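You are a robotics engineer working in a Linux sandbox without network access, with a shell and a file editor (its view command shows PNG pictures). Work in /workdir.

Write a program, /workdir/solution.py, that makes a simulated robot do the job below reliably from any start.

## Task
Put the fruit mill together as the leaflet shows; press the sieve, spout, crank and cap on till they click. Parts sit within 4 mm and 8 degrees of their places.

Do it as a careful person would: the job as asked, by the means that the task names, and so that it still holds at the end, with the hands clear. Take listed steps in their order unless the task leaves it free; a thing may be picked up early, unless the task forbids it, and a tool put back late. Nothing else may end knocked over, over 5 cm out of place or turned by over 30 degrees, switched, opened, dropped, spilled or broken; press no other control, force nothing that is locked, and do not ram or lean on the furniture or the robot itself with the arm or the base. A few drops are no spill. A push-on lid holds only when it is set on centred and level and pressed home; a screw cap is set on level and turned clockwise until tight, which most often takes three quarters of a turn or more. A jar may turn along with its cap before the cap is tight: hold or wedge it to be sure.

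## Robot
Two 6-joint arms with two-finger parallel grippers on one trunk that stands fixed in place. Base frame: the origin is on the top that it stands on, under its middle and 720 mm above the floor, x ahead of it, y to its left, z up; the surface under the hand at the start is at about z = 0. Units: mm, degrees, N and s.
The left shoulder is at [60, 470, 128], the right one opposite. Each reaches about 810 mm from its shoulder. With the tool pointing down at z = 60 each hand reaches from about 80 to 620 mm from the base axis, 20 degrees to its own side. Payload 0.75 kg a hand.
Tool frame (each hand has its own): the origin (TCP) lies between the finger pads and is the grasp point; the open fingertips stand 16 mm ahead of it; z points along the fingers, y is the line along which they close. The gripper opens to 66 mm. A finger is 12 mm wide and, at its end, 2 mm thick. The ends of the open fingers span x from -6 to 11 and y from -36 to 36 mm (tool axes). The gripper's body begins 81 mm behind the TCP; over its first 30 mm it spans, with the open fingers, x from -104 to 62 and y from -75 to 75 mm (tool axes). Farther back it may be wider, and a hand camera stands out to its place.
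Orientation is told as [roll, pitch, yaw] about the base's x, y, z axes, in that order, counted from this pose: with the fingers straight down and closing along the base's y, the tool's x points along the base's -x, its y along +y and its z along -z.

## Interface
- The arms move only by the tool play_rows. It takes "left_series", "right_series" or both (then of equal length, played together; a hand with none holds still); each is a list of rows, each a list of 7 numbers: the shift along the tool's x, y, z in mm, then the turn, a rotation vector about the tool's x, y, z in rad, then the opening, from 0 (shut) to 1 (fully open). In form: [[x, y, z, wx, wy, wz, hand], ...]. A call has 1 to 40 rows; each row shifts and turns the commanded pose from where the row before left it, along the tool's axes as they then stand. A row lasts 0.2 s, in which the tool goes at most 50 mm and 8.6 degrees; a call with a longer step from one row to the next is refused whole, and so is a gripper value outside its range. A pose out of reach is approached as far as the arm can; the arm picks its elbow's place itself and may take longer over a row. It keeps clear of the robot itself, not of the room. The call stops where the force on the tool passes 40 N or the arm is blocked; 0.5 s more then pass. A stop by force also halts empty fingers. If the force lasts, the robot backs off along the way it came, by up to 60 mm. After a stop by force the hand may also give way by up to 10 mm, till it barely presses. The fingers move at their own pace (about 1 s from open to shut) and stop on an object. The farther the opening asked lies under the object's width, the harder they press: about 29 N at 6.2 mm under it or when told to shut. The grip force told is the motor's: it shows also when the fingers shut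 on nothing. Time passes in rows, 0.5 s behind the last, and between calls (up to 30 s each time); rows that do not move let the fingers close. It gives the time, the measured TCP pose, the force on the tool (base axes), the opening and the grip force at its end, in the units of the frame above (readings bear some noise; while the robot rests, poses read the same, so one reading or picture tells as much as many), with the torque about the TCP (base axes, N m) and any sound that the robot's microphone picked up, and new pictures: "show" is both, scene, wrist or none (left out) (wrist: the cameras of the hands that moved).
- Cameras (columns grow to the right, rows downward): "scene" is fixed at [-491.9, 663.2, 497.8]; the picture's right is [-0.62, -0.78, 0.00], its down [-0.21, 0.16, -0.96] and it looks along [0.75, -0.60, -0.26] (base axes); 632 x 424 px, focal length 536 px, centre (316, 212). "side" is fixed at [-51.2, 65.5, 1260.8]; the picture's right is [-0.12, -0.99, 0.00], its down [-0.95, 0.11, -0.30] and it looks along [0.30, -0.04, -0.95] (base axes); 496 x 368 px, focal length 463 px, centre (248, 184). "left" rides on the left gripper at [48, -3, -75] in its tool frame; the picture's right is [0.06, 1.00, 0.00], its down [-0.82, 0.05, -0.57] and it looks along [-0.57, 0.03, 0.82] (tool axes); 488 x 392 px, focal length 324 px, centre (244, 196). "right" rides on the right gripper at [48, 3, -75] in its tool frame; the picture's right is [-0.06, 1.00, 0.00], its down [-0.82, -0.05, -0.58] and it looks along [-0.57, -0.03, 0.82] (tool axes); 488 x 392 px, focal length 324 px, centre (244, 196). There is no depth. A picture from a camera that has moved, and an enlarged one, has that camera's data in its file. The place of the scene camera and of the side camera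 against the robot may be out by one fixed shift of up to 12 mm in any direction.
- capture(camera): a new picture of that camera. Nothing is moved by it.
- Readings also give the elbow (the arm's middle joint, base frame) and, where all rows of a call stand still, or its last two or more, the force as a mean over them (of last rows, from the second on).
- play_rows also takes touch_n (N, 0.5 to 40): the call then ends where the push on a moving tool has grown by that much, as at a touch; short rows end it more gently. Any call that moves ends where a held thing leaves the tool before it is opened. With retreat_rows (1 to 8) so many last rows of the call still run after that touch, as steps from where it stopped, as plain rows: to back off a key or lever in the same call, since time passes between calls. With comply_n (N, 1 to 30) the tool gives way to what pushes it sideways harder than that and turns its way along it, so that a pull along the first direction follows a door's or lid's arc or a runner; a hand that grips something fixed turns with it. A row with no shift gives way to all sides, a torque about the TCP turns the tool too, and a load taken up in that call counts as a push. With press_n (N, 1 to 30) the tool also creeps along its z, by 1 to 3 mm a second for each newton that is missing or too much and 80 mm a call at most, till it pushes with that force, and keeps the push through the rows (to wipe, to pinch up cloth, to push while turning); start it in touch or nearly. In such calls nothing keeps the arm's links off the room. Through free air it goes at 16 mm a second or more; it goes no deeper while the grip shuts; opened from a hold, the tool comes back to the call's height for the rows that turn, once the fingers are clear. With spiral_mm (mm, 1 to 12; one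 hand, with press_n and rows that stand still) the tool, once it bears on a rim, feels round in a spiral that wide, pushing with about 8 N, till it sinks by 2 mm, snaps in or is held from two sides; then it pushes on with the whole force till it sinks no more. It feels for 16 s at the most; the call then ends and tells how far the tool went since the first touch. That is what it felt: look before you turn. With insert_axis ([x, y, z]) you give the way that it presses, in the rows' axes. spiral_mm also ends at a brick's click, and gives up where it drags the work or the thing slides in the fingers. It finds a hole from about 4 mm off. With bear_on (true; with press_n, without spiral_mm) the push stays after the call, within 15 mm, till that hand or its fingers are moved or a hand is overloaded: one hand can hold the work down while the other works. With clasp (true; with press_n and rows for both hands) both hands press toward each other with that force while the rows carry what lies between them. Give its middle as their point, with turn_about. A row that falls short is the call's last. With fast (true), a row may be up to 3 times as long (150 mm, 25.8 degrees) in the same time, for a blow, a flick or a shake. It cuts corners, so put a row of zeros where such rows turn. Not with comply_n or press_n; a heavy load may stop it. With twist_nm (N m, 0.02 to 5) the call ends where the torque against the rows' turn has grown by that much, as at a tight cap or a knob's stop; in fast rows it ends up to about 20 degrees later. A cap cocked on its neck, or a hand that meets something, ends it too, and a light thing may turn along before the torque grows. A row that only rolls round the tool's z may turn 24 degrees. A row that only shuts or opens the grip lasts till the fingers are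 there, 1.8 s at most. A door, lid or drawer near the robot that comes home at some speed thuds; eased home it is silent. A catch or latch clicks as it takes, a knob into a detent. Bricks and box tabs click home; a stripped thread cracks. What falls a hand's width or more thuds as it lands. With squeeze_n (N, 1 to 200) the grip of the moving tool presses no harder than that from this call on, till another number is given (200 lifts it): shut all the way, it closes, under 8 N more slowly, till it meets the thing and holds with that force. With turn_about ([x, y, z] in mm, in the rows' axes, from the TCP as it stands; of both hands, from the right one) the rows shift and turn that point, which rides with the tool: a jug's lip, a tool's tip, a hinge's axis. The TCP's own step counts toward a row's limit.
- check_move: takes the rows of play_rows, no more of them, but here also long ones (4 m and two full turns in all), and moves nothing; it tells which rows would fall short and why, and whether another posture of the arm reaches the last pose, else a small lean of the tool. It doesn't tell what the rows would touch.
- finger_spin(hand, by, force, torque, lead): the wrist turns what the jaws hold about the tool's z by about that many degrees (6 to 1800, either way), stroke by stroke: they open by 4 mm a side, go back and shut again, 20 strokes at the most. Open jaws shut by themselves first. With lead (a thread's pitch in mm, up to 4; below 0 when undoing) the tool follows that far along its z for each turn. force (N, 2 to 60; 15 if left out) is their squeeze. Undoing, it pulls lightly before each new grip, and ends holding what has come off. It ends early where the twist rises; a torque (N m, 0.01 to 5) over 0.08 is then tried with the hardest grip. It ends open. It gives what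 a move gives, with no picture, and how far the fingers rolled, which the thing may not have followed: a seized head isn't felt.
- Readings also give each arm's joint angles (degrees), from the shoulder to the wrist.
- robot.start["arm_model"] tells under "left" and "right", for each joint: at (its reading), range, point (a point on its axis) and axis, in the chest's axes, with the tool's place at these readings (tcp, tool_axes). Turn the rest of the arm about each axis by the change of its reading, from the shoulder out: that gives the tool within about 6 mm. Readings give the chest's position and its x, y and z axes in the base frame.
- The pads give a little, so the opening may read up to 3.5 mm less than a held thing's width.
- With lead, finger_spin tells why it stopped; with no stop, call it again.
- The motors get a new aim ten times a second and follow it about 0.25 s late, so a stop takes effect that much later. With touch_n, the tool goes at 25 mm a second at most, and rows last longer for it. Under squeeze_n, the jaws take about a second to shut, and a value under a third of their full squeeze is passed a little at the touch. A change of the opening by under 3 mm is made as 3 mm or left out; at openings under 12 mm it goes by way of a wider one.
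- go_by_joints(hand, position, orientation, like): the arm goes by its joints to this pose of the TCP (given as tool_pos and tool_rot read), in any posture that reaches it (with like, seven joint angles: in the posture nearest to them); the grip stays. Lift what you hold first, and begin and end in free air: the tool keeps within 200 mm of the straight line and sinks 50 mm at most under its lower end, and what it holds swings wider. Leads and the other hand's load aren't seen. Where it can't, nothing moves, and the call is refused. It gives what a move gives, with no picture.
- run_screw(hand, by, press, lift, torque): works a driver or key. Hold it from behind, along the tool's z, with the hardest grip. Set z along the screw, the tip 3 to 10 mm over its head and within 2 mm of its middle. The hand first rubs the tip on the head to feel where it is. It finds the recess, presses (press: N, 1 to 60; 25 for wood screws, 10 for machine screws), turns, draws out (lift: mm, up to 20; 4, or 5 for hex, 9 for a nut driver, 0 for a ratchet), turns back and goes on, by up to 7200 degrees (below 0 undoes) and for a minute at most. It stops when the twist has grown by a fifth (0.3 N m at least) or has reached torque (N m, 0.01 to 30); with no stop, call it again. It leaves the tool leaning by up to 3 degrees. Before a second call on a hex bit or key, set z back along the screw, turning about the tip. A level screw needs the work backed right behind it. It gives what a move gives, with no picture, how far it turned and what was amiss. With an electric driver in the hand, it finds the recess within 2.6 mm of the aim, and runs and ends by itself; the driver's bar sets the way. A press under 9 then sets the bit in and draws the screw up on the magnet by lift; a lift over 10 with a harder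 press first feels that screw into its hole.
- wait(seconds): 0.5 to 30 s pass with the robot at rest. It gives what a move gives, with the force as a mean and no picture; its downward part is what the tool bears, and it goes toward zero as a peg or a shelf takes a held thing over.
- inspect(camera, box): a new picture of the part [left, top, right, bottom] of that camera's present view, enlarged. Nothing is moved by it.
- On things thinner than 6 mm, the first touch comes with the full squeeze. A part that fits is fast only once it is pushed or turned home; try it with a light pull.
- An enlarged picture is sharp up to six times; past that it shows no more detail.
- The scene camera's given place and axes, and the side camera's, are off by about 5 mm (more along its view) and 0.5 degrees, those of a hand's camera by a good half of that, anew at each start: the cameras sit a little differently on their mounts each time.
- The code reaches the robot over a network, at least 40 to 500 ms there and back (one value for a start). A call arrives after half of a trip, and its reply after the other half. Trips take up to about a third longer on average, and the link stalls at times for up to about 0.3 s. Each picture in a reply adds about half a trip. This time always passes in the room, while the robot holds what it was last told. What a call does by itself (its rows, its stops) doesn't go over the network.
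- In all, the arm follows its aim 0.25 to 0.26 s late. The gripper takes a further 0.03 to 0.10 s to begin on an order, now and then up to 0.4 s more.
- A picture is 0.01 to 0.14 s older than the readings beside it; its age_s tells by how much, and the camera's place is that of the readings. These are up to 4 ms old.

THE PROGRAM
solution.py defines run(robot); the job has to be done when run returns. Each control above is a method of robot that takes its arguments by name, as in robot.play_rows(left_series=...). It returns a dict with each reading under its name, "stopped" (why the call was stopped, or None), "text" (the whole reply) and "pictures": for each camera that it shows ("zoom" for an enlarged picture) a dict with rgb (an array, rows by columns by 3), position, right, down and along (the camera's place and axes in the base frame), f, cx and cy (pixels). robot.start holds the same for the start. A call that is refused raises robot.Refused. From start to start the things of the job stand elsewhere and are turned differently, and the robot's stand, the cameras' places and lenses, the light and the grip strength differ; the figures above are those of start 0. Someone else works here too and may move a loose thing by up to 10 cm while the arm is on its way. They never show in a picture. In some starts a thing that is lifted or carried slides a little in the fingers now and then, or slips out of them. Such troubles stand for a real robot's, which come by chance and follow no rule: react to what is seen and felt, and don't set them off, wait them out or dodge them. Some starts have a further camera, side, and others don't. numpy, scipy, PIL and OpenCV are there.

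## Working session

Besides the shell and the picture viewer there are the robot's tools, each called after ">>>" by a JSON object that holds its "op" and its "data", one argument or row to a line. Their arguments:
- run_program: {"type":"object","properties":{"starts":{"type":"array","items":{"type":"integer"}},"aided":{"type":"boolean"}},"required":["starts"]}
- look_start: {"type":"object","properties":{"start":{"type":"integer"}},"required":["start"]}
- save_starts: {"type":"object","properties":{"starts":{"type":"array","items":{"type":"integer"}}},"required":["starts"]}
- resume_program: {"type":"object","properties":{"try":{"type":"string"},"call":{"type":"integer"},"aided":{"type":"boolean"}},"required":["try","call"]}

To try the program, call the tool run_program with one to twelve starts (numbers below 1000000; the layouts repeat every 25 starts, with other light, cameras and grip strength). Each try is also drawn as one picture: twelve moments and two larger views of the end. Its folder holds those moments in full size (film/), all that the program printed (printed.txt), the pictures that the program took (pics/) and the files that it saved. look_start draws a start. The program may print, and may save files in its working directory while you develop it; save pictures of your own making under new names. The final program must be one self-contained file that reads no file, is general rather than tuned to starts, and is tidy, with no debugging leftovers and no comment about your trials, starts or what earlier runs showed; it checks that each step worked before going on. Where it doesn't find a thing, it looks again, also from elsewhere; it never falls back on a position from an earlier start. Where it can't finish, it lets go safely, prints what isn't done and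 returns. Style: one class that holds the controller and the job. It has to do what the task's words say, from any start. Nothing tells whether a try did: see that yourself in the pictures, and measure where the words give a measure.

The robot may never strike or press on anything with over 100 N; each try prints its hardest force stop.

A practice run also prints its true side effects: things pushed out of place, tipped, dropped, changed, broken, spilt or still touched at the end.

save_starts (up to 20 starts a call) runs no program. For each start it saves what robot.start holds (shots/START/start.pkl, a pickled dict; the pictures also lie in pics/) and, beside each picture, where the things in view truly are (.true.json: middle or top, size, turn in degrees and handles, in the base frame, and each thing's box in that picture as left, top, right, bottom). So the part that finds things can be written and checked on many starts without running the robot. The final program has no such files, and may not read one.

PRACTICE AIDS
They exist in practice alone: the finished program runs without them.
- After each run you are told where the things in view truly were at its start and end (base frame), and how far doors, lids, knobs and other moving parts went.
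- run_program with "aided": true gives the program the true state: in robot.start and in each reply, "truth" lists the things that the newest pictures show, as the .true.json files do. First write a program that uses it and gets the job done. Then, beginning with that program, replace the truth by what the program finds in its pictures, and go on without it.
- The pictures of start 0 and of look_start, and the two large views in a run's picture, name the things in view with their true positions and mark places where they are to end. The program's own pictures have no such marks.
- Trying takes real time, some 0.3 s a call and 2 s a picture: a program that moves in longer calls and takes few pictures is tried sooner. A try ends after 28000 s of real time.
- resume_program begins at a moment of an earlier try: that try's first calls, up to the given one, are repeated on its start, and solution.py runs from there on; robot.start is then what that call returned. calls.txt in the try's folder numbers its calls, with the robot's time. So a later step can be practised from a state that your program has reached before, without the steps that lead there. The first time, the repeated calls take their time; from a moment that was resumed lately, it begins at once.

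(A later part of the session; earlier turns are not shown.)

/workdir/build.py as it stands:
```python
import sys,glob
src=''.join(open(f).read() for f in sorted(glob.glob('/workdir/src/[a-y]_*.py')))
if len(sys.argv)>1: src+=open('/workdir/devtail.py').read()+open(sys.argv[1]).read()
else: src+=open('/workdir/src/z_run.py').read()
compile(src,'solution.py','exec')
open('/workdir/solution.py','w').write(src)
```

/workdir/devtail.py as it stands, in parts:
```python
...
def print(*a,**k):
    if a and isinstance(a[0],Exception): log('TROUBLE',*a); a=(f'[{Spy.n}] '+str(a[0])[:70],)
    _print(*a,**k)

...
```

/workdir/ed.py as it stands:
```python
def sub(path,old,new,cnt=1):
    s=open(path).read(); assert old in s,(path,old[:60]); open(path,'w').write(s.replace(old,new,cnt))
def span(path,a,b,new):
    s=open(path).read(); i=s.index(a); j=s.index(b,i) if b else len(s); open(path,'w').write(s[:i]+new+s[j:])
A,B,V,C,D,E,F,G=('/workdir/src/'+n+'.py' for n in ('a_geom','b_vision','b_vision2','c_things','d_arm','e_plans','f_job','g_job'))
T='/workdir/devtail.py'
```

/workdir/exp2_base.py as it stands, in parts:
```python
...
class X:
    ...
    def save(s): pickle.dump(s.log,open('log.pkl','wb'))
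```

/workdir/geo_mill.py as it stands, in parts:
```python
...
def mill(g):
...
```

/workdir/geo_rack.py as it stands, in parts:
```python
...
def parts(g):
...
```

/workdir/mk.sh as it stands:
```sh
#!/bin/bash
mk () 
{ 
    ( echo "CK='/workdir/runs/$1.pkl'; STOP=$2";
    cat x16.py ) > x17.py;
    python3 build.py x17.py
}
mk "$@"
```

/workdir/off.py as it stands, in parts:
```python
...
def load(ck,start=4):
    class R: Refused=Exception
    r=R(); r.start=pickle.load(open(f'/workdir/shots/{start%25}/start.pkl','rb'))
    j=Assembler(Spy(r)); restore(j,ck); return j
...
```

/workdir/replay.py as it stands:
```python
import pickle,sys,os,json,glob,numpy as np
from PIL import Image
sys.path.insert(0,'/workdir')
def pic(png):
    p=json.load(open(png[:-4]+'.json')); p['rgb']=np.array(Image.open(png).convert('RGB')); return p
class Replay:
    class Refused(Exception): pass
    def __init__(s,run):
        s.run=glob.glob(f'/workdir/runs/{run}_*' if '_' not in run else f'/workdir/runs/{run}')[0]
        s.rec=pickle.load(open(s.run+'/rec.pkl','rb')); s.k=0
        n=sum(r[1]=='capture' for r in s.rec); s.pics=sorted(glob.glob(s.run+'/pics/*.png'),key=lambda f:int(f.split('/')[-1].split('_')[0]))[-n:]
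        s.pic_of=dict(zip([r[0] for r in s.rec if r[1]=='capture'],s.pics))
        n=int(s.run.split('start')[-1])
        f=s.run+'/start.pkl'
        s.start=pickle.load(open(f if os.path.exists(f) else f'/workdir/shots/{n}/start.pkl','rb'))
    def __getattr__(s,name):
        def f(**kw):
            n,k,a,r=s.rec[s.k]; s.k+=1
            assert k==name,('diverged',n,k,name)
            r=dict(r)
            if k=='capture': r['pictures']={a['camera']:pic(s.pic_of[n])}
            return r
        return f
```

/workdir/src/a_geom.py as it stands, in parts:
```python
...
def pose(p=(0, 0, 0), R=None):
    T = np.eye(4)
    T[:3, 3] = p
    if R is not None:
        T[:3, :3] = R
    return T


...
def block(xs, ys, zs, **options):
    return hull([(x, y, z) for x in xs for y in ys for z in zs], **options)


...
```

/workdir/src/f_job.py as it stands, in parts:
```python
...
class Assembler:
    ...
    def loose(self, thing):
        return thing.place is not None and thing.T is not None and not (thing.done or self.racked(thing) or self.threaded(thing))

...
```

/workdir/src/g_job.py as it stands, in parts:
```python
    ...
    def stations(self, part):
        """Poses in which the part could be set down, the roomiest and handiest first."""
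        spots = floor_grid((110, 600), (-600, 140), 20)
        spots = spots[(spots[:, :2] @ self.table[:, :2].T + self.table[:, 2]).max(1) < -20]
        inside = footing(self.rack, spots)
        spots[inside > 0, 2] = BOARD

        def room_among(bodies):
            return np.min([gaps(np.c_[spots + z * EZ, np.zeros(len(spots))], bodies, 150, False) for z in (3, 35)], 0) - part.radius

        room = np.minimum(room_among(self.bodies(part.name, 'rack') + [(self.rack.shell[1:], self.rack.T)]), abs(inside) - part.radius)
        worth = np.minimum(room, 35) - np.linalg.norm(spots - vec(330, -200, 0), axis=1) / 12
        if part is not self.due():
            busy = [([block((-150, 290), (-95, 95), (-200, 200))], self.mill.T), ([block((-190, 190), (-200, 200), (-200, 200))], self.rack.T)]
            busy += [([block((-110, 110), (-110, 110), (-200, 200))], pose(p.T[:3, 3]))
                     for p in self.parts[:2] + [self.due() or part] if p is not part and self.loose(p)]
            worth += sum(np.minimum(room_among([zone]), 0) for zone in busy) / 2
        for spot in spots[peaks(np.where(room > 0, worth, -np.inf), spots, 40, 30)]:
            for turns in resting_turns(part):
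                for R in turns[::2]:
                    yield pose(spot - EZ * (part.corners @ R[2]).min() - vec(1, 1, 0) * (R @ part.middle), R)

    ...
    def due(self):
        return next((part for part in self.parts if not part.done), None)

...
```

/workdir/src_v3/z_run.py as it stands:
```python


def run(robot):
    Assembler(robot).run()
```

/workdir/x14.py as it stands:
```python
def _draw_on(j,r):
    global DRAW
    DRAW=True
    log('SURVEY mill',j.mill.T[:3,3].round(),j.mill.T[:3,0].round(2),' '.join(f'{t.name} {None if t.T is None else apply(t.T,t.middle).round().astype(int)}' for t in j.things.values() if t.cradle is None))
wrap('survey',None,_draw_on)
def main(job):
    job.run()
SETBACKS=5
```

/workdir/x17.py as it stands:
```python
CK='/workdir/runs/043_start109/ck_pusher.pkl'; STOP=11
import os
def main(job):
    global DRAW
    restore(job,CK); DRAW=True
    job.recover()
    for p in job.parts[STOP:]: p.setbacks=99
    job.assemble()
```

```bash
cd /workdir && cat src/f_job.py
```

```text
class Trouble(Exception):
    """A step that did not go as it should."""


# Lookouts: bearing and distance from the shoulder, height, the fingers' tilt and the camera's turn.
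HOME = (0, 240, 330, 0, 0)
LOOKOUTS = dict(
    right=[HOME, (0, 360, 330, 0, 0), (5, 330, 320, 0, 120), (50, 380, 320, 0, 130), (65, 390, 330, 0, 0),
           (35, 360, 330, 0, 0), (40, 380, 320, 0, -130), (72, 330, 320, 0, 110), (72, 240, 330, 0, 0),
           (66, 170, 270, -8, 45), (45, 170, 270, -18, 0), (55, 240, 330, 0, 0), (25, 240, 330, 0, 0), (0, 170, 270, -18, 0)],
    left=[HOME, (-45, 400, 330, 5, 0), (-65, 470, 330, 10, 0), (-72, 400, 330, 20, 0)])


class Assembler:
    """Puts the fruit mill together."""

    def __init__(self, robot):
        self.robot = robot
        self.arms = {side: make_arm(side, robot.start) for side in SIDES}
        self.mill, self.rack = make_mill(), make_rack()
        self.parts = make_parts()
        self.things = {t.name: t for t in [self.mill, make_leaflet(), self.rack, make_holder()] + self.parts}
        for part, method in zip(self.parts, make_methods().values()):
            end = part.corners[:, 2].max() if method['sense'] > 0 else part.corners[:, 2].min()
            vars(part).update(method, balls=balls_of(part), lead=end * EZ,
                              guards={by: [swollen(solid, by) for solid in part.shell] for by in MARGINS})
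        self.fixtures = make_fixtures(self.arms, self.rack)
        self.sightings, self.tones, self.sounds, self.margin, self.table = [], {}, [], MARGINS[0], None
        self.random = np.random.default_rng(0)

    def bodies(self, *left_out):
        """The known things as obstacles; those that stand loose are given a wide berth."""
        return [(t.guards[self.margin] if self.loose(t) else t.shell, t.T) for t in self.things.values()
                if t.T is not None and t.name not in left_out] + self.fixtures

    def loose(self, thing):
        return thing.place is not None and thing.T is not None and not (thing.done or self.racked(thing) or self.threaded(thing))

    def screens(self, *left_out):
        """The known things as what may hide another."""
        return [(t.shell, t.T) for t in self.things.values() if t.T is not None and t.name not in left_out]

    # ------------------------------------------------------------ moving
    def note(self, reply):
        for arm in self.arms.values():
            arm.q = joints_for(arm.shoulder, read_pose(reply, arm.side))
            arm.gap, arm.force = reply[arm.side + '_finger_gap'], np.array(reply[arm.side + '_ft_force'], float)
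        self.reply = reply
        self.sounds += re.findall('snap|pop', ' '.join(re.findall('heard:.*', reply['text'])))
        return reply

    def play(self, arm, commands, **options):
        """Sends joint commands as rows; tells whether they all ran."""
        poses = chain(arm.shoulder, np.array(commands))[0]
        for first in range(0, len(poses), 40):
            rows = []
            for T in poses[first:first + 40]:
                step = inverse(arm.aim) @ T
                count = int(max(norm(step[:3, 3]) / 45, norm(rotvec(step[:3, :3])) / 0.14)) + 1
                for target in [between(arm.aim, T, (k + 1) / count) for k in range(count)]:
                    step = inverse(arm.aim) @ target
                    rows.append([float(x) for x in np.r_[step[:3, 3], rotvec(step[:3, :3]), arm.opening]])
                    arm.aim = target
            for k in range(0, len(rows), 40):
                reply = self.note(self.robot.play_rows(**{arm.side + '_series': rows[k:k + 40]}, show='none', **options))
                if reply['stopped'] or 'out of reach' in reply['text']:
                    arm.aim, arm.adrift = read_pose(reply, arm.side), True
                    return False
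        return True

    def command(self, arm, commands, firm=True, **options):
        """Firm: a stop on the way is a trouble."""
        arm.sure = self.play(arm, commands, **options)
        if firm and not arm.sure:
            raise Trouble(f'the {arm.side} arm was stopped: {self.reply["stopped"]}')

    def follow(self, arm, path, shake=False, firm=True, **options):
        """Leads the readings along the postures, commanding each joint ahead by its friction."""
        path = np.array(path)
        steps = np.diff(np.vstack([arm.q, path]), axis=0)
        ways = np.clip(steps / np.radians(0.02), -1, 1)
        for k in np.flatnonzero(~steps.any(1)):
            ways[k] = ways[k - 1]
        commands = list(path + arm.lag + ways * SLACK)
        self.command(arm, commands + [commands[-1] + shake * SHAKE, commands[-1]], firm, **options)

    def press(self, arm, T, way, forces):
        """Pushes toward a pose with each of the forces in turn, till something is heard; then lets up.

        Each joint is wound up by its share. The dip before each step makes the motors take up so small a change."""
        for force in forces:
            goal = readings_for(arm, shifted(T, way * ((tool_pose(arm)[:3, 3] - T[:3, 3]) @ way)))
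            wind = jacobian(arm.shoulder, goal, self.focus(arm))[:3].T @ way / STIFFNESS
            slack = np.clip((readings_for(arm, shifted(T, way)) - readings_for(arm, T)) / np.radians(0.05), -1, 1) * SLACK
            self.command(arm, [goal + arm.lag + slack + f * wind for f in (force - 6, force, force)], False)
            if self.sounds or not arm.sure:
                break
        if arm.sure:
            self.command(arm, [arm.q + arm.lag + force * wind / 2, arm.q + arm.lag], False)

    def focus(self, arm):
        """The point of the tool or its load that matters most."""
        T = chain(arm.shoulder, arm.q)[0]
        return apply(T, FINGERTIP) if arm.load is None else apply(T @ arm.grip, arm.load.lead)

    def offset(self, arm, goal):
        return jacobian(arm.shoulder, arm.q, self.focus(arm))[:3] @ (goal - arm.q)

    def arrive(self, arm, path, gain=1.0):
        """Follows a path through free air and learns from its end how far the joints sag."""
        self.follow(arm, path, True)
        arm.lag = (arm.lag + gain * (path[-1] - arm.q)).clip(-0.045, 0.045)

    def restate(self, arm):
        """Rows add up from the last command, which a stop or a limit may have changed; this names it outright."""
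        arm.lag = arm.lag.clip(-0.012, 0.012) * (0, 1, 1, 0, 0, 0)
        T = chain(arm.shoulder, arm.q + arm.lag)[0]
        orientation = Rotation.from_matrix(T[:3, :3] @ DOWN).as_euler('xyz', degrees=True)
        try:
            self.note(self.robot.go_by_joints(hand=arm.side, position=T[:3, 3].tolist(), orientation=orientation.tolist(),
                                              like=list(self.reply[arm.side + '_joint angles'])))
        except self.robot.Refused:
            return
        arm.aim, arm.adrift = T, False

    def travel(self, arm, goal):
        """Goes to a posture round whatever is in the way."""
        for other in self.arms.values():
            if other is not arm and abs(other.q - self.lookout(other, HOME)).max() > 0.2:
                self.travel_alone(other, self.lookout(other, HOME))
        self.travel_alone(arm, goal)

    def travel_alone(self, arm, goal):
        if arm.adrift or abs(arm.lag[0]) > 0.018 or abs(arm.lag).max() > 0.035:
            self.restate(arm)
        path = find_route(arm, goal, self.bodies(), self.random)
        if path is None:
            raise Trouble(f'no free way for the {arm.side} arm')
        before = path[-2] if len(path) > 1 else arm.q
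        self.arrive(arm, list(path[:-1]) + [before + share * (goal - before) for share in (0.6, 0.9, 1)])

    def straight(self, arm, T, pace):
        """Postures on the straight way to a pose."""
        start = tool_pose(arm)
        count = int(max(norm(T[:3, 3] - start[:3, 3]) / pace, norm(rotvec(T[:3, :3] @ start[:3, :3].T)) / 0.05)) + 1
        path = readings_for(arm, np.array([between(start, T, (k + 1) / count) for k in range(count)]))
        if ease(arm, path).min() < -1:
            raise Trouble(f'a pose is beyond the {arm.side} arm')
        return list(path)

    def line(self, arm, T, pace=6.0):
        self.follow(arm, self.straight(arm, T, pace))

    def approach(self, arm, T, way, tolerance, tries=5):
        """Comes up to a pose, always from the same side so that friction acts alike; gives how far off it ends."""
        goal, start = readings_for(arm, T), shifted(T, -7 * way)
        lead = goal - readings_for(arm, start)
        lead[1:3] = np.copysign(np.maximum(abs(lead[1:3]), 0.008), lead[1:3])
        for k in range(tries):
            path = self.straight(arm, start, 4)[:-1] + [goal - share * lead for share in (1, 1, 1, 0.7, 0.4, 0.15, 0)]
            self.arrive(arm, path, 0.5 if k else 0.9)
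            if norm(self.offset(arm, goal)) < tolerance:
                break
        return norm(self.offset(arm, goal))

    def set_grip(self, arm, gap, **options):
        arm.opening = float(np.clip(gap / WIDEST, 0, 1))
        self.play(arm, [joints_for(arm.shoulder, arm.aim)] * 6, **options)

    # ------------------------------------------------------------ looking
    def lookout(self, arm, place):
        bearing, distance, height, tilt, turn = place
        p = arm.shoulder * (1, 1, 0) + about(EZ, bearing) @ vec(distance, 0, height)
        return joints_for(arm.shoulder, pose(p, heading(bearing + turn, tilt)))

    def look(self, arm):
        view = make_view(self.robot.capture(camera=arm.side)['pictures'][arm.side])
        view.side, view.gap, view.tone = arm.side, arm.gap, self.tones.get(arm.side)
        arm.q = view.q = joints_for(arm.shoulder, view.T @ inverse(arm.mount))
        place_view(arm, view)
        return view

    def look_round(self, arm, places):
        views = []
        for place in places:
            self.travel(arm, self.lookout(arm, place))
            views.append(self.look(arm))
        return views

    def sight_mill(self, view, reach):
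        """Refines the arm's errors by one more view of the mill; gives the mill's pose as this view has it."""
        arm = self.arms[view.side]
        place_view(arm, view)
        found = match([view], self.mill, self.mill.T, stiffness(30, 5), self.screens('mill'), reach,
                      (-6, -3, 0, 3, 6), (0.96, 1, 1.04))
        if found.score > 0.22 and found.points > 200:
            self.sightings.append(sighting(arm, view, found))
            self.mill.T = calibrate(self.arms, self.sightings, self.mill.T)
            return True
        return False

    def find_mill(self, views):
        arm, turns = self.arms[views[0].side], [about(EZ, yaw) for yaw in range(0, 360, 10)]
        fits = [(match([view], self.mill, T, stiffness(40, 8), (), 36, (-8, -4, 0, 4, 8), (0.95, 1, 1.05)), view)
                for T in candidates(views, self.mill, turns, floor_grid((130, 560), (-560, 100), 12), 8, (), False)
                for view in best_views(views, self.mill, T, 2)]
        found, view = max(fits, key=lambda fit: fit[0].score * min(fit[0].points, 400))
        if found.score > 0.22:
            self.sightings.append(sighting(arm, view, found))
            level = pose(found.T[:3, 3] * (1, 1, 0), swing(found.T[:3, 2], EZ) @ found.T[:3, :3])
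            self.mill.T = calibrate(self.arms, self.sightings, level)

    def calibrate_arm(self, arm, views):
        find_fingers(arm, views[:5])
        for view in views:
            place_view(arm, view)
        self.tones[arm.side] = table_tone(views, floor_grid((50, 500), (-600, 400), 15))
        for view in views:
            view.tone = self.tones[arm.side]
        if self.mill.T is None:
            self.find_mill(views)
        if self.mill.T is None:
            raise Trouble('the mill was not found')
        for reach in (40, 12):
            for view in best_views(views, self.mill, self.mill.T, 8):
                self.sightings = [s for s in self.sightings if s.q is not view.q or len(self.sightings) == 1]
                self.sight_mill(view, reach)
        for view in views:
            place_view(arm, view)

    def search(self, views, thing, ways, places, count):
        """The best fit of a thing that rests in one of the ways (lists of turns) at one of the places, or None."""
        others, best = self.screens(thing.name), None
        for turns in ways:
            for T in candidates(views, thing, turns, places, count, others):
                near = best_views(views, thing, T, 3, others)
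                found = match(near, thing, T, stiffness((15, 15, 4), (2, 2, 10)), others, 14, (0,) if thing.round else (-5, 0, 5))
                found.colour = colour_score(near, thing, found.T[:3, :3], found.T[None, :3, 3])[0]
                if found.score > 0.15 and (best is None or found.score * found.colour > best.score * best.colour):
                    best = found
                if best and best.score > 0.45 and best.colour > 0.35:
                    return best
        return best if best and best.colour > 0.2 else None

    def grounded(self, places, *left_out):
        """The places at the height of the board or the vessel's floor that lies there."""
        places = np.array(places)
        for thing in self.things.values():
            if thing.T is not None and thing.name not in left_out:
                if thing.name in ('mill', 'rack', 'holder'):
                    places[footing(thing, places) > 0, 2] = BOARD
                elif thing.name in ('bowl', 'cup') and thing.T[2, 2] > 0.95:
                    places[np.linalg.norm((places - thing.T[:3, 3])[:, :2], axis=1) < 0.55 * thing.radius, 2] = thing.T[2, 3] + 4
        return places

    def find(self, views, thing, places):
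        """The best fit of a thing that rests at one of the places, or None."""
        if thing.place is not None:
            return self.search(views, thing, resting_turns(thing), self.grounded(places, thing.name), 3)
        for board in (self.mill, self.rack):
            if board.T is not None and board is not thing:
                places = places[footing(board, places) < -40]
        return self.search(views, thing, [[about(EZ, yaw) for yaw in range(0, 360, 8)]], places, 3)

    def survey(self):
        """Learns the arms' errors and where everything stands."""
        right, left = self.arms['right'], self.arms['left']
        for arm in (left, right):
            self.arrive(arm, joint_path(arm, arm.q, self.lookout(arm, HOME)))
        views = self.look_round(right, LOOKOUTS['right'])
        self.calibrate_arm(right, views)
        table = floor_grid((-40, 720), (-640, 260), 8)
        for name in ('leaflet', 'rack', 'holder', 'bowl', 'cup', 'hopper', 'pusher'):
            found = self.find(views, self.things[name], table[table[:, 1] < (260 if name == 'rack' else 0)])
            self.things[name].T = found and found.T
        if self.rack.T is None:
            raise Trouble('the rack was not found')
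        for part in self.parts:
            if part.cradle is not None:
                part.T = self.rack.T @ part.cradle
        self.sight_rack(best_views(views, self.rack, self.rack.T, 4), 8, apply(self.rack.T, self.rack.middle))
        self.fixtures = make_fixtures(self.arms, self.rack)
        standing = [apply(t.T, t.corners if t.place is None else [t.middle]) for t in self.things.values() if t.T is not None]
        self.table = ConvexHull(np.vstack(standing + [arm.shoulder + band(50, [0]) for arm in (left, right)])[:, :2]).equations
        self.calibrate_arm(left, self.look_round(left, LOOKOUTS['left']))
```

```bash
cd /workdir && python3 - <<'E'
import pickle
L=pickle.load(open('layouts.pkl','rb'))
for k in range(25):
    d=L[k]
    s=f'{k}: '
    for n in ('pulp bowl','peel cup','hopper','pusher','hopper holder','auger','crank cap'):
        if n in d: s+=f"{n[:8]}({d[n]['centre'][0]:.0f},{d[n]['centre'][1]:.0f},{d[n]['centre'][2]:.0f}{' T' if d[n].get('tilt',0)>5 else ''}) "
    print(s)
E
ls shots/7/pics; cat off.py
```

```text
0: pulp bow(463,-277,24) peel cup(222,-488,26) hopper(584,-547,37) pusher(186,-245,49) auger(173,-11,40 T) crank ca(402,49,40 T) 
1: pulp bow(266,-413,24) peel cup(225,-215,26) hopper(431,-201,37) pusher(176,-283,49) auger(168,90,40 T) crank ca(405,105,40 T) 
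2: pulp bow(239,-186,24) peel cup(260,-396,26) hopper(524,-532,37) pusher(181,-358,49) hopper h(425,-505,11) auger(145,-4,40 T) crank ca(371,69,40 T) 
3: pulp bow(134,-261,24) peel cup(249,-198,26) hopper(414,-481,45) pusher(457,-374,49) hopper h(416,-501,11) auger(217,22,40 T) crank ca(451,58,40 T) 
4: pulp bow(256,-447,24) peel cup(472,-373,26) hopper(206,-304,37) pusher(490,-277,49) hopper h(425,-505,11) auger(228,12,40 T) crank ca(465,23,40 T) 
5: pulp bow(233,-454,24) peel cup(217,-299,26) hopper(440,-417,37) pusher(117,-349,49) hopper h(425,-555,11) auger(211,-65,40 T) crank ca(432,22,40 T) 
6: pulp bow(406,-321,24) peel cup(59,-235,26) hopper(167,-273,37) pusher(218,-395,49) hopper h(375,-455,11) auger(168,68,40 T) crank ca(399,120,40 T) 
7: pulp bow(220,-389,24) peel cup(7,-245,26) hopper(387,-207,37) pusher(192,-218,49) hopper h(375,-455,11) auger(102,62,40 T) crank ca(332,119,40 T) 
8: pulp bow(161,-105,24) peel cup(365,-363,26) hopper(403,-251,31 T) pusher(186,-303,49) hopper h(375,-455,11) auger(116,66,40 T) crank ca(349,107,40 T) 
9: pulp bow(234,-467,24) peel cup(230,-308,26) hopper(475,-291,31 T) pusher(451,-434,49) hopper h(425,-505,11) auger(209,21,40 T) crank ca(440,72,40 T) 
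10: pulp bow(206,-398,24) peel cup(196,-149,26) hopper(395,-381,34 T) pusher(430,-236,49) hopper h(425,-455,11) auger(226,42,40 T) crank ca(460,80,40 T) 
11: pulp bow(404,-349,24) peel cup(404,-210,26) hopper(211,-405,37) pusher(169,-240,49) hopper h(375,-455,11) auger(167,87,40 T) crank ca(402,110,40 T) 
12: pulp bow(393,-213,24) peel cup(186,-151,26) hopper(450,-463,31 T) pusher(15,-269,49) auger(93,63,40 T) crank ca(327,99,40 T) 
13: pulp bow(127,-192,24) peel cup(210,-341,26) hopper(396,-346,37) pusher(438,-116,49) auger(177,84,40 T) crank ca(414,97,40 T) 
14: pulp bow(414,-315,24) peel cup(213,-438,26) hopper(219,-347,31 T) pusher(543,-403,49) auger(136,-5,40 T) crank ca(339,117,40 T) 
15: pulp bow(113,-228,24) peel cup(168,-103,26) hopper(305,-310,45) pusher(487,-203,16 T) auger(236,101,40 T) crank ca(471,131,40 T) 
16: pulp bow(226,-429,24) peel cup(201,-155,26) hopper(404,-344,45) pusher(124,-306,49) auger(143,42,40 T) crank ca(378,69,40 T) 
17: pulp bow(130,-162,24) peel cup(429,-174,26) hopper(139,-325,37) pusher(430,-365,49) hopper h(375,-455,11) auger(131,75,40 T) crank ca(365,112,40 T) 
18: pulp bow(152,-276,24) peel cup(270,-323,26) hopper(230,-578,37) pusher(346,-449,57) auger(180,-59,40 T) crank ca(414,-22,40 T) 
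19: pulp bow(228,-455,24) peel cup(212,-168,26) hopper(451,-407,31 T) pusher(341,-265,57) hopper h(428,-514,11) auger(202,12,40 T) crank ca(438,31,40 T) 
20: pulp bow(159,-222,24) peel cup(397,-213,26) hopper(493,-452,37) pusher(136,-322,49) hopper h(375,-455,11) auger(175,96,40 T) crank ca(411,85,40 T) 
21: pulp bow(222,-405,24) peel cup(219,-216,26) hopper(576,-560,31 T) pusher(453,-381,49) auger(199,31,40 T) crank ca(431,75,40 T) 
22: pulp bow(222,-335,24) peel cup(218,-223,26) hopper(413,-517,45) pusher(470,-374,49) hopper h(337,-537,11) auger(199,-57,40 T) crank ca(431,-9,40 T) 
23: pulp bow(394,-444,24) peel cup(157,-269,26) hopper(569,-552,37) pusher(231,-368,49) hopper h(375,-555,11) auger(136,-71,40 T) crank ca(365,-11,40 T) 
24: pulp bow(404,-281,24) peel cup(75,-322,26) hopper(316,-436,45) pusher(187,-171,49) auger(171,27,40 T) crank ca(395,103,40 T) 
000_left.json
000_left.png
000_left.true.json
000_right.json
000_right.png
000_right.true.json
000_scene.json
000_scene.png
000_scene.true.json
000_side.json
000_side.png
000_side.true.json
from replay import *
os.chdir('/tmp'); exec(open('/workdir/solution.py').read())
def load(ck,start=4):
    class R: Refused=Exception
    r=R(); r.start=pickle.load(open(f'/workdir/shots/{start%25}/start.pkl','rb'))
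    j=Assembler(Spy(r)); restore(j,ck); return j
J=judge
def dbg(arm,st):
    c=np.array([np.where(ease(arm,readings_for(arm,T))>1,clearance(arm,readings_for(arm,T),b,bo)-l,-99) for T,b,bo,l in st]); k=c.min(0).argmax()
    q=readings_for(arm,st[c[:,k].argmin()][0][k]); B=arm_balls(arm.shoulder,q+arm.error[:6],st[c[:,k].argmin()][1]); w=gaps(B,st[c[:,k].argmin()][2]).argmin()
    print('    ',arm.side,c[:,k].round(1),B[w].round(1),w,np.degrees(q).round()); return J(arm,st)
def why(j,part,grasps,arms=('right',),lift=LIFT):
    global judge
    judge=dbg; bodies,loose=j.obstacles(part)
    for g in grasps:
        print('  grasp',round(g.cost,1),g.T[:3,2].round(2),16-g.contact[2])
        for a in arms:
            best_pick(j.arms[a],part,part.T,g,bodies,lift); best_put(j.arms[a],part,g,j.berth(part),bodies,loose,lift>0)
    judge=J
```

```bash
cd /workdir && python3 - <<'E'
from PIL import Image
import os
ims=[]
for k in (1,7,16,18,15,24):
    p=f'shots/{k}/pics/000_side.png'
    if not os.path.exists(p): p=f'shots/{k}/pics/000_scene.png'
    ims.append(Image.open(p).convert('RGB').resize((520,380)))
W=Image.new('RGB',(1560,760))
for i,im in enumerate(ims): W.paste(im,((i%3)*520,(i//3)*380))
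W.save('pics/m.png')
E
cat src/c_things.py | sed -n 95,216p
```

```text
        return pose((x, y, 40), CRADLED)

    z = np.linspace(6.2, 131.5, 260)
    turn, r = 2 * np.pi * (z - 11.4) / 12.09, np.interp(z, (70.9, 137.5), (14.85, 4.7))
    shaft = [(0, -49.2), (3.9, -49.2, 0), (4.9, -48.2), (4.9, 0), (16.7, 0)]
    return [
        make_thing('bowl', [lathe([(0, 0), (28.7, 0, 0.5), (31.4, 9.7, 0), (40.8, 30, 0), (42, 48.4), (38.7, 48.4),
                                   (38.3, 30, 0), (27.1, 9.7, 0), (27.1, 4.2, 0.5), (0, 4.2)])],
                   dict(blue=np.vstack([band(22, [6]), band(36, [42])])), place=upright(88.1, BOARD)),
        make_thing('cup', [lathe([(0, 0), (20.8, 0, 0.5), (26, 51.1), (22.7, 51.1), (19.4, 2.8, 0.5), (0, 2.8)])],
                   dict(yellow=band(18, (6, 45))), place=upright(165.2, BOARD)),
        make_thing('auger', [lathe(shaft + [(16.7, 5.1), (12.6, 5.1, 0), (12.6, 74.2, 0), (5, 137.5), (0, 137.5)]),
                             cord(np.c_[r * np.cos(turn), r * np.sin(turn), z], 2.0, 0.6)],
                   dict(white=band(7, (5, 40, 75, 110), 3)), place=on_axis(-17.5), cradle=in_rack(-46.1, -127.5),
                   shell=[lathe(shaft + [(16.7, 72), (6, 137.5), (0, 137.5)])]),
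        make_thing('seal', [sleeve(27.8, 24.3, 0, 5.9)], dict(rust=band(26, [3], 14)), place=on_axis(34.9),
                   cradle=in_rack(-78.1, 42.5)),
        make_thing('sieve', [lathe([(24.9, 0), (27.9, 0), (27.9, 13.8), (21.5, 13.8, 0.5), (13.1, 72.8, 0.5),
                                    (15.9, 72.8), (15.9, 76), (12.5, 76, 0.5), (12.5, 88.4), (5.1, 88.4), (5.1, 76, 0),
                                    (17.6, 10.7), (24.9, 10.7, 0.5), (24.9, 0)])],
                   dict(steel=band(9, (7, 30, 55, 80), 3)), place=on_axis(41.2), cradle=in_rack(-95.4, -47.5)),
        make_thing('spout', [lathe([(13, 0), (15.6, 0), (15.6, 21.9, 0.4), (11.7, 36), (9.1, 36), (13, 21.9, 0), (13, 0)])],
                   dict(red=band(10, (5, 28), 4)), place=on_axis(117.2), cradle=in_rack(31.9, -47.5)),
        make_thing('collar', [sleeve(11.7, 6.4, 0, 12.2)], dict(brass=band(8.5, [6])), place=on_axis(-40.4),
                   cradle=in_rack(-26.2, 27.5)),
        make_thing('crank', [sleeve(11, 5.4, 0, 14.1), block((8, 66.7), (-6.8, 6.8), (1, 7), fillet=0.5, spacing=2.7),
                             lathe([(0, -48.3), (7.8, -48.3, 0.6), (10.8, -45.3, 0.6), (10.8, -1.4, 0.6), (7.8, 1.6, 0.6),
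                                    (0, 1.6)], pose((65.2, 0, 0)))],
                   dict(brown=band(4, (-38, -24, -10), 3) + 65.2 * EX, steel=patch((0, 20, 40), [0], 4)),
                   place=on_axis(-54.5), cradle=in_rack(71.2, 112.4)),
        make_thing('cap', [lathe([(0, 0), (8.7, 0, 0.6), (10.6, 1.9, 0.6), (10.6, 17.8), (5.3, 17.8), (5.3, 5, 0), (0, 5)])],
                   dict(black=band(6, (5, 13), 4)), place=on_axis(-72.3), cradle=in_rack(-38.9, 107.5)),
        make_thing('hopper', [lathe([(12.5, 0), (15.4, 0), (15.4, 20.4, 0.5), (21, 20.4), (21, 21.2, 0), (47.2, 58.1, 0.5),
                                     (47.2, 74.4), (43.6, 74.4), (43.6, 58.5, 0.4), (18.2, 24, 0.4), (12.5, 24), (12.5, 0)])],
                   dict(white=np.vstack([band(28, [42]), band(41, [68])])), place=upright(8.1, 131.6)),
        make_thing('pusher', [lathe([(0, 0), (10.6, 0), (10.6, 18, 0.3), (17.5, 18, 0.5), (17.5, 23.3, 0.7), (7.2, 23.3, 0.3),
                                     (7.2, 78.8, 0.3), (12.7, 82.5, 0.5), (12.7, 94.1, 0.5), (9.6, 97.4, 0.5), (0, 97.4)])],
                   dict(red=np.vstack([band(6, (8, 21, 88), 3), band(0, (35, 50, 65), 1)])), place=upright(8.1, 137.3)),
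    ]


# ---------------------------------------------------------------- distances, for keeping clear
def distance_to(solid, points):
    """The signed distance of points from a solid (a little short near a hull's corners)."""
    P = apply(solid.back, points)
    if solid.kind == 'hull':
        return (P @ solid.planes[:, :3].T + solid.planes[:, 3]).max(1)
    r, z = np.hypot(P[:, 0], P[:, 1]), P[:, 2]
    (r0, z0), (dr, dz) = solid.rz[:-1].T[:, :, None], np.diff(solid.rz, axis=0).T[:, :, None]
    t = (((r - r0) * dr + (z - z0) * dz) / (dr * dr + dz * dz)).clip(0, 1)
    distance = np.hypot(r - r0 - t * dr, z - z0 - t * dz).min(0)
    t = (z - z0) / np.where(dz == 0, 1e-9, dz)
    inside = (((z > z0) != (z > z0 + dz)) & (r0 + t * dr > r)).sum(0) % 2 == 1
    return np.where(inside, -distance, distance)


def swollen(solid, by):
    """A solid with its hollows filled, grown on all sides."""
    if solid.kind == 'hull':
        return Bag(**{**vars(solid), 'planes': solid.planes - (0, 0, 0, by), 'radius': solid.radius + 1.8 * by})
    turns = np.radians(np.arange(0, 360, 30))
    rz = (solid.rz[:, None] + by * np.c_[np.cos(turns), np.sin(turns)]).reshape(-1, 2)
    rz = np.vstack([rz[rz[:, 0] > 0], rz * (0, 1)])
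    rz = rz[ConvexHull(rz).vertices]
    return lathe(np.roll(rz, -np.lexsort(rz.T[::-1])[0], axis=0), solid.at, weight=0)


def gaps(balls, bodies, most=40.0, table=True):
    """The free distance between each ball (x, y, z, radius) and the table or the bodies."""
    flat = balls.reshape(-1, 4)
    free = np.minimum(flat[:, 2] - flat[:, 3] if table else np.full(len(flat), np.inf), most)
    for solids, T in bodies:
        centres = apply(T, [s.centre for s in solids])
        middle = centres.mean(0)
        extent = max(norm(c - middle) + s.radius for c, s in zip(centres, solids))
        close = np.flatnonzero(np.linalg.norm(flat[:, :3] - middle, axis=1) - flat[:, 3] < extent + most)
        P, radius = apply(inverse(T), flat[close, :3]), flat[close, 3]
        for solid in solids:
            near = np.flatnonzero(np.linalg.norm(P - solid.centre, axis=1) - radius - solid.radius < free[close])
            if len(near):
                free[close[near]] = np.minimum(free[close[near]], distance_to(solid, P[near]) - radius[near])
    return free.reshape(balls.shape[:-1])


def footing(thing, places):
    """How far inside a thing's board each of the places lies."""
    P, board = apply(inverse(thing.T), places), thing.solids[0].points
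    return np.minimum(P - board.min(0), board.max(0) - P)[:, :2].min(1)


def moved(T, balls):
    """Balls carried by one pose or by a stack of them."""
    centres = balls[:, :3] @ np.swapaxes(T[..., :3, :3], -1, -2) + T[..., None, :3, 3]
    return np.concatenate([centres, np.broadcast_to(balls[:, 3:], centres.shape[:-1] + (1,))], -1)


def balls_of(thing):
    """Small balls spread over a thing's skin."""
    cells = {}
    for solid in thing.shell:
        if solid.kind == 'lathe':
            rz = np.vstack([np.linspace(a, b, int(norm(b - a) / 8) + 2) for a, b in zip(solid.rz[:-1], solid.rz[1:])])
            points = apply(solid.at, np.vstack([band(max(r - 3, 0), [z], int(r * 0.6) + 1) for r, z in rz]))
        else:
            points = solid.rims[:, :3]
        cells.update({tuple((p // 7).astype(int)): p for p in points})
    return np.c_[list(cells.values()), np.full(len(cells), 3.0)]


def resting_turns(part):
    """For each way in which a part can lie on the table, upright first, its turns."""
    corners = part.corners - balls_of(part)[:, :3].mean(0)
    planes = ConvexHull(corners).equations
    ways = []
    for normal, height in zip(planes[:, :3], -planes[:, 3]):
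        tipped = (band(np.tan(np.radians(20)), [1], 8) @ swing(EZ, normal).T)
        if (planes[:, :3] @ normal * height + planes[:, 3]).max() < 0.05 and (corners @ unit(tipped).T).max(0).min() > 0.99 * height:
            down = vec(np.hypot(*normal[:2]), 0, normal[2]) if part.round else normal
            if all(angle(down, other) > 10 for other in ways + [-part.sense * EZ] * part.reversible):
                ways.append(down)
    return [[about(EZ, yaw) @ swing(down, -EZ) for yaw in ([0] if part.round and abs(down[2]) > 0.99 else range(0, 360, 15))]
            for down in sorted(ways, key=lambda down: down[2])]
```

View /workdir/pics/m.png

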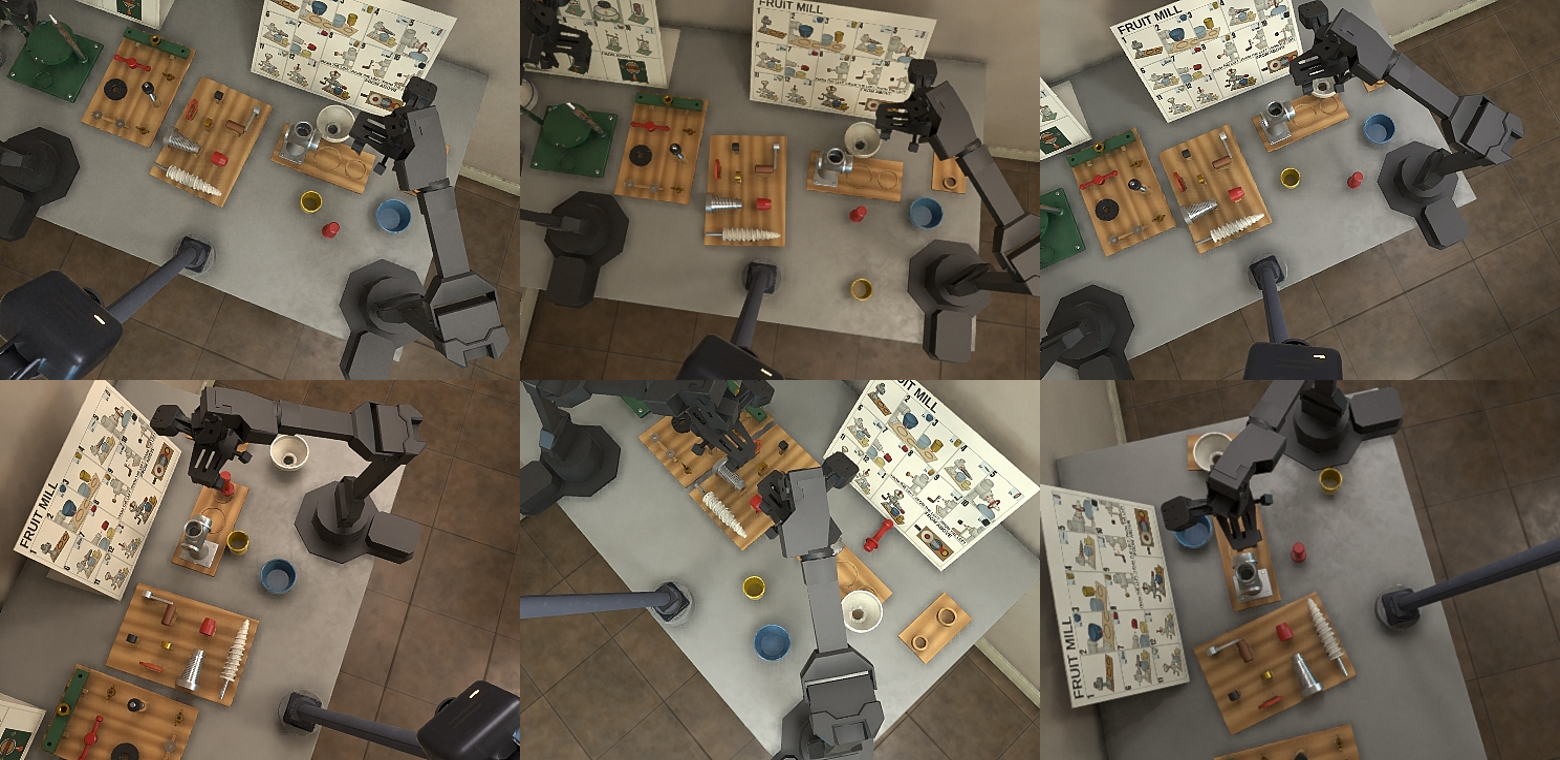

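```bash
cd /workdir && python3 build.py x14.py && nproc && for k in "[1,15]" "[7,19]" "[16,24]" "[18]"; do python3 p1.py "$k" & done; wait
```

```text
2
7 [ 305. -128.] hop9>518,136 cup13 capL10 hop5 pus1
1 [ 355. -128.] hop7>110,-160 capL11 hop3 pus5
18 [ 355. -278.] pus15>570,-40 col13 hop1 pus9
16 [ 355. -178.] hop9>530,133 colL10 cap14 hop4 pus1
19 [ 355. -178.] pus4>210,-300 colL10 cap14 hop4 pus1
24 [ 305. -128.] hop4>130,-280 cra10 capL10 hop1 pus1
15 [ 355. -128.] hop4>290,-440 sea14 cra14 capL11 hop1 pus13>186,-238(7s) pus10
```

```bash
cd /workdir && python3 - <<'E'
from ed import *
sub(G,"""            busy = [([block((-150, 290), (-95, 95), (-200, 200))], self.mill.T), ([block((-190, 190), (-200, 200), (-200, 200))], self.rack.T)]
            busy += [([block((-110, 110), (-110, 110), (-200, 200))], pose(p.T[:3, 3]))
                     for p in self.parts[:2] + [self.due() or part] if p is not part and self.loose(p)]
            worth += sum(np.minimum(room_among([zone]), 0) for zone in busy) / 2
""","""            busy = [((-150, 290), (-95, 95), self.mill.T), ((-190, 190), (-600, 600), self.rack.T)]
            busy += [((-110, 110), (-110, 110), pose(p.T[:3, 3]))
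                     for p in self.parts[:2] + [self.due() or part] if p is not part and self.loose(p)]
            worth += sum(np.minimum(room_among([([block(x, y, (-200, 200))], T)]), 0) for x, y, T in busy) / 2
""")
E
python3 build.py x14.py; for k in "[1,15,18,7]" "[19,16,24]"; do python3 p1.py "$k" & done; wait
```

```text
19 [ 355. -178.] pus4>210,-300 colL10 cap14 hop4 pus1
1 [ 355. -128.] hop7>110,-160 capL11 hop3 pus5
16 [ 355. -178.] hop4>210,-260 colL10 cap14 hop1 pus1
24 [ 305. -128.] hop4>130,-280 cra10 capL10 hop1 pus1
15 [ 355. -128.] hop4>290,-440 sea14 cra14 capL11 hop1 pus13>186,-238(7s) pus10
18 [ 355. -278.] pus4>230,-460 col13 hop1 pus1
7 [ 305. -128.] hop4>150,-120 cup13 capL10 hop1 pus1
```

```bash
cd /workdir && cat x16.py && cat devtail.py && ./mk.sh 043_start109/ck_pusher 11 && tail -3 runs/043_start109/calls.txt
```

```text
import os
def main(job):
    global DRAW
    restore(job,CK); DRAW=True
    job.recover()
    for p in job.parts[STOP:]: p.setbacks=99
    job.assemble()

import pickle,traceback,os
np.set_printoptions(precision=2,suppress=True,linewidth=200)
LOG=open('log.txt','w')
def log(*a): print(f'[{Spy.n}]',*a,file=LOG,flush=True)
class Spy:
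    n=0; rec=[]; truth={}
    def __init__(s,r): s._r=r; s.start=r.start if 'scene' in r.start.get('pictures',{}) and 'arm_model' in r.start and 'left' in r.start['pictures'] else pickle.load(open('/workdir/shots/4/start.pkl','rb')); s.Refused=r.Refused; s.see(r.start)
    def see(s,r):
        for t in r.get('truth') or []: Spy.truth[t['name']]=t
    def __getattr__(s,k):
        def f(**kw):
            r=getattr(s._r,k)(**kw); Spy.n+=1; s.see(r)
            Spy.rec.append((Spy.n,k,{a:b for a,b in kw.items() if 'series' not in a},{a:b for a,b in r.items() if a not in('pictures','truth')}))
            extra=[l for l in r['text'].split('\n') if not l.startswith(('time:','left_','right_','chest')) and 'joints allow' not in l and 'stops so far' not in l]
            if k not in('capture','check_move') and (r['stopped'] or extra): log('REPLY',r['stopped'],' | '.join(extra)[:400])
            return r
        return f
def checkpoint(job,tag):
    pickle.dump((Spy.n,{k:v for k,v in vars(job).items() if k!='robot' and not callable(v)}),open(f'ck_{tag}.pkl','wb')); log('checkpoint',tag)
def restore(job,path):
    Spy.n,d=pickle.load(open(path,'rb'))
    fresh={p.name:vars(p) for p in job.parts}
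    mill=vars(job.mill); vars(job).update(d); job.mill.solids=job.mill.shell=mill['solids']
    for p in job.parts: vars(p).update({k:v for k,v in fresh[p.name].items() if k not in('T','done','clicked','last','presses','relaid') or k not in vars(p)})
    for t in (job.mill,job.rack): t.middle=t.middle
    job.sounds=[]; job.margin=MARGINS[0]; job.table=job.table if job.table is not None else ConvexHull(np.vstack([apply(t.T,t.corners) for t in job.things.values() if t.T is not None]+[a.shoulder for a in job.arms.values()])[:,:2]).equations; job.survey=lambda: None
    for a in job.arms.values():
        if a.load is not None: a.load=job.things[a.load.name]
        vars(a).setdefault('shunned',[]); vars(a).setdefault('adrift',False)
def draw(view,edges,tag,scale=2):
    im=np.ascontiguousarray(cv2.resize(view.rgb,None,fx=scale,fy=scale,interpolation=cv2.INTER_CUBIC))
    for e in edges:
        if len(e.P):
            for (u,v),s in zip((project(view,e.P)[0]+0.5)*scale-0.5,backing(view,e)):
                cv2.circle(im,(int(round(u*8)),int(round(v*8))),8,(0,255,0) if s>0.25 else (255,0,255),-1,cv2.LINE_AA,3)
    cv2.imwrite(f'o_{Spy.n:04d}_{tag}.jpg',im[...,::-1])
_match=match
def match(views,thing,T,prior,others=(),*a,**k):
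    f=_match(views,thing,T,prior,others,*a,**k)
    if not hasattr(thing,'name'): thing.name='loaded'
    if DRAW and views:
        d=nudge_between(T,f.T,f.pivot)
        log('  match',thing.name,round(f.score,2),f.points,d[:3].round(1),np.degrees(d[3:]).round(1))
        draw(views[0],[visible_edges(views[0],[(thing.solids,f.T)],others)],thing.name)
    return f
DRAW=False
def run(robot):
    pickle.dump(robot.start,open('start.pkl','wb')); spy=Spy(robot); job=Assembler(spy); t0=time.time()
    try: main(job)
    except Exception: tb=traceback.format_exc(); log(tb); print(tb[-120:])
    pickle.dump(Spy.rec,open('rec.pkl','wb')); print('calls',Spy.n,'real',round(time.time()-t0))
_approach=Assembler.approach; _arrive=Assembler.arrive; MISS=[]
def arrive(self,arm,path,gain=1.0):
    _arrive(self,arm,path,gain); MISS.append(self.offset(arm,path[-1]))
def approach(self,arm,T,way,*a,**k):
    MISS.clear(); r=_approach(self,arm,T,way,*a,**k)
    log('  approach',' '.join(f'{norm(m-way*(m@way)):.1f}/{m@way:.1f}' for m in MISS)); return r
Assembler.approach=approach; Assembler.arrive=arrive
_grip=Assembler.set_grip
def set_grip(self,arm,gap,**o):
    _grip(self,arm,gap,**o); log('  grip',round(gap,1),'->',arm.gap,self.reply[arm.side+'_gripper_force'])
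Assembler.set_grip=set_grip
def describe(job,part,p):
    if p is None: return f'{part.name}: no plan'
    part=p.part; G=p.put if p.pick is None else part.T@p.pick
    return f'{part.name}: {p.arm.side} cost {p.cost:.1f} g{p.grasp.cost:.1f} w{p.grasp.width} d{16-p.grasp.contact[2]:.1f} pick z{G[:3,2].round(1)} x{G[:3,0].round(1)} put z{p.put[:3,2].round(1)} x{p.put[:3,0].round(1)}'+('' if p.berth.final else f' STATION {p.berth.T[:3,3].round()} z{p.berth.T[:3,2].round(1)}')
def where(job,arm,S,tag=''):
    """error of the held part's lead in the mill frame"""
    R=job.mill.T[:3,:3]; T=tool_pose(arm); p=arm.load
    e=(apply(T@arm.grip,p.lead)-apply(S@arm.grip,p.lead))@R; a=np.degrees(rotvec(T[:3,:3]@S[:3,:3].T))@R
    c=chain(arm.shoulder,joints_for(arm.shoulder,arm.aim)+arm.error[:6])[0]
    log(tag,'at',e.round(1),'rot',a.round(1),'aim',((c[:3,3]-T[:3,3])@R).round(1),'F',(arm.force@R).round(0),'gap',arm.gap)

def snap(job,arm,tag):
    v=job.look(arm); cv2.imwrite(f's_{Spy.n:04d}_{tag}.jpg',v.rgb[::-1,::-1,::-1]); return v

def wrap(name,before=None,after=None):
    f=getattr(Assembler,name)
    def g(self,*a,**k):
        if before: before(self,*a,**k)
        r=f(self,*a,**k)
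        if after: after(self,r,*a,**k)
        return r
    setattr(Assembler,name,g)
EVENTS=[]
wrap('take',lambda j,p: log(describe(j,p.part,p)))
wrap('engage',None,lambda j,S,p,S0,gate: where(j,p.arm,S,f'engaged {gate}'))
wrap('aim',None,lambda j,S,p,reach: log('  to go',round(j.to_go(p,S),1)))
def _pre(j,*a): j.n0=len(Spy.rec)
wrap('press',_pre,lambda j,r,arm,S,way,F: (log('press',' '.join('%.0f%s'%(-np.dot(x[3][arm.side+'_ft_force'],way),'!'*('snap' in x[3]['text'])+'POP'*('pop' in x[3]['text'])) for x in Spy.rec[j.n0-1:]),'side',Spy.rec[-2][3][arm.side+'_ft_force']@j.mill.T[:3,1:3],'drag',round(drag(arm,S,way))),where(j,arm,S,'after')))
wrap('insert',None,lambda j,r,p,S: where(j,p.arm,S,'seated'))
wrap('sits',None,lambda j,r,part: j.misfit(part)[1]<20 and log('SITS',part.name,r,np.round(j.misfit(part),1),part.clicked))
wrap('find_again',lambda j,p: log('FIND AGAIN',p.name,p.last),lambda j,r,p: log('FOUND',p.name,apply(p.T,p.middle).round(),p.T[:3,2].round(2)))
wrap('advance',None,lambda j,r,part: part.done and checkpoint(j,part.name))
wrap('survey',None,lambda j,r: checkpoint(j,'survey'))
wrap('recover',lambda j: checkpoint(j,f'trouble{Spy.n}'))
wrap('restate',lambda j,a: log('RESTATE',np.degrees(a.lag).round(1),a.adrift),lambda j,r,a: log('  restated',np.degrees(joints_for(a.shoulder,a.aim)-a.q).round(1)))
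wrap('put',lambda j,p: log('PUT',p.part.name,'final' if p.berth.final else p.berth.T[:3,3].round()))
_print=print
def print(*a,**k):
    if a and isinstance(a[0],Exception): log('TROUBLE',*a); a=(f'[{Spy.n}] '+str(a[0])[:70],)
    _print(*a,**k)

_shows=Assembler.shows
def shows(self,view,part,found):
    r=_shows(self,view,part,found); log('  tint',part.name,round(float(tinted(view,part,found.T,self.screens(part.name))),2)); return r
Assembler.shows=shows
491 1210.5 s capture
492 1218.9 s play_rows
493 1220.8 s play_rows
```

>>> {"op": "resume_program", "data": {
  "try": "043_start109",
  "call": 482
}}

```text
start 109: the program ran to its end; ended at 1320 s after 47 calls; force stops 0; side effects: none; picture: runs/044_start109/film.png
truly, at the start (base frame, mm): pulp bowl middle [234.0, -467.0, 24.0], turned 5.0 degrees; peel cup middle [230.0, -308.0, 26.0], turned -66.0 degrees; auger middle [209.0, 21.0, 40.0], turned -90.0 degrees; mill seal middle [371.0, 111.0, 40.0], turned -7.0 degrees; brass collar middle [362.0, 55.0, 40.0], turned -119.0 degrees; hopper middle [475.0, -291.0, 31.0], turned -50.0 degrees; pusher middle [451.0, -434.0, 49.0], turned 101.0 degrees; cone sieve middle [284.0, 78.0, 40.0], turned 94.0 degrees; peel spout middle [294.0, -22.0, 40.0], turned 94.0 degrees; crank middle [421.0, -14.0, 41.0], turned 6.0 degrees; crank cap middle [440.0, 72.0, 40.0], turned 99.0 degrees; leaflet middle [634.0, 502.0, 133.0], turned -90.0 degrees; press handle middle [415.0, 312.0, 17.0], turned -90.0 degrees; hopper holder middle [425.0, -505.0, 11.0], turned -90.0 degrees; drain disc middle [330.0, 322.0, 13.0], turned -90.0 degrees; washer middle [245.0, 332.0, 19.0], turned -90.0 degrees
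truly, at the end (base frame, mm): pulp bowl middle [356.0, -266.0, 32.0], turned 115.0 degrees; peel cup middle [357.0, -342.0, 34.0], turned -26.0 degrees; auger middle [355.0, -205.0, 104.0], turned -180.0 degrees; mill seal middle [355.0, -217.0, 104.0], turned -180.0 degrees; brass collar middle [355.0, -143.0, 104.0], turned 180.0 degrees; hopper middle [356.0, -185.0, 168.0], turned -25.0 degrees; pusher middle [357.0, -185.0, 186.0], turned 32.0 degrees; cone sieve middle [355.0, -264.0, 105.0], turned 179.0 degrees; peel spout middle [355.0, -314.0, 105.0], turned 6.0 degrees; crank middle [355.0, -105.0, 72.0], turned -112.0 degrees; crank cap middle [355.0, -113.0, 104.0], turned -180.0 degrees; drying rack middle [337.0, 32.0, 17.0], turned -84.0 degrees; leaflet middle [629.0, -207.0, 133.0], turned -90.0 degrees; spindle middle [335.0, 207.0, 65.0], turned -90.0 degrees; washer middle [245.0, 332.0, 19.0], turned -90.0 degrees; drain disc middle [330.0, 322.0, 13.0], turned -90.0 degrees
calls 529 real 70
```

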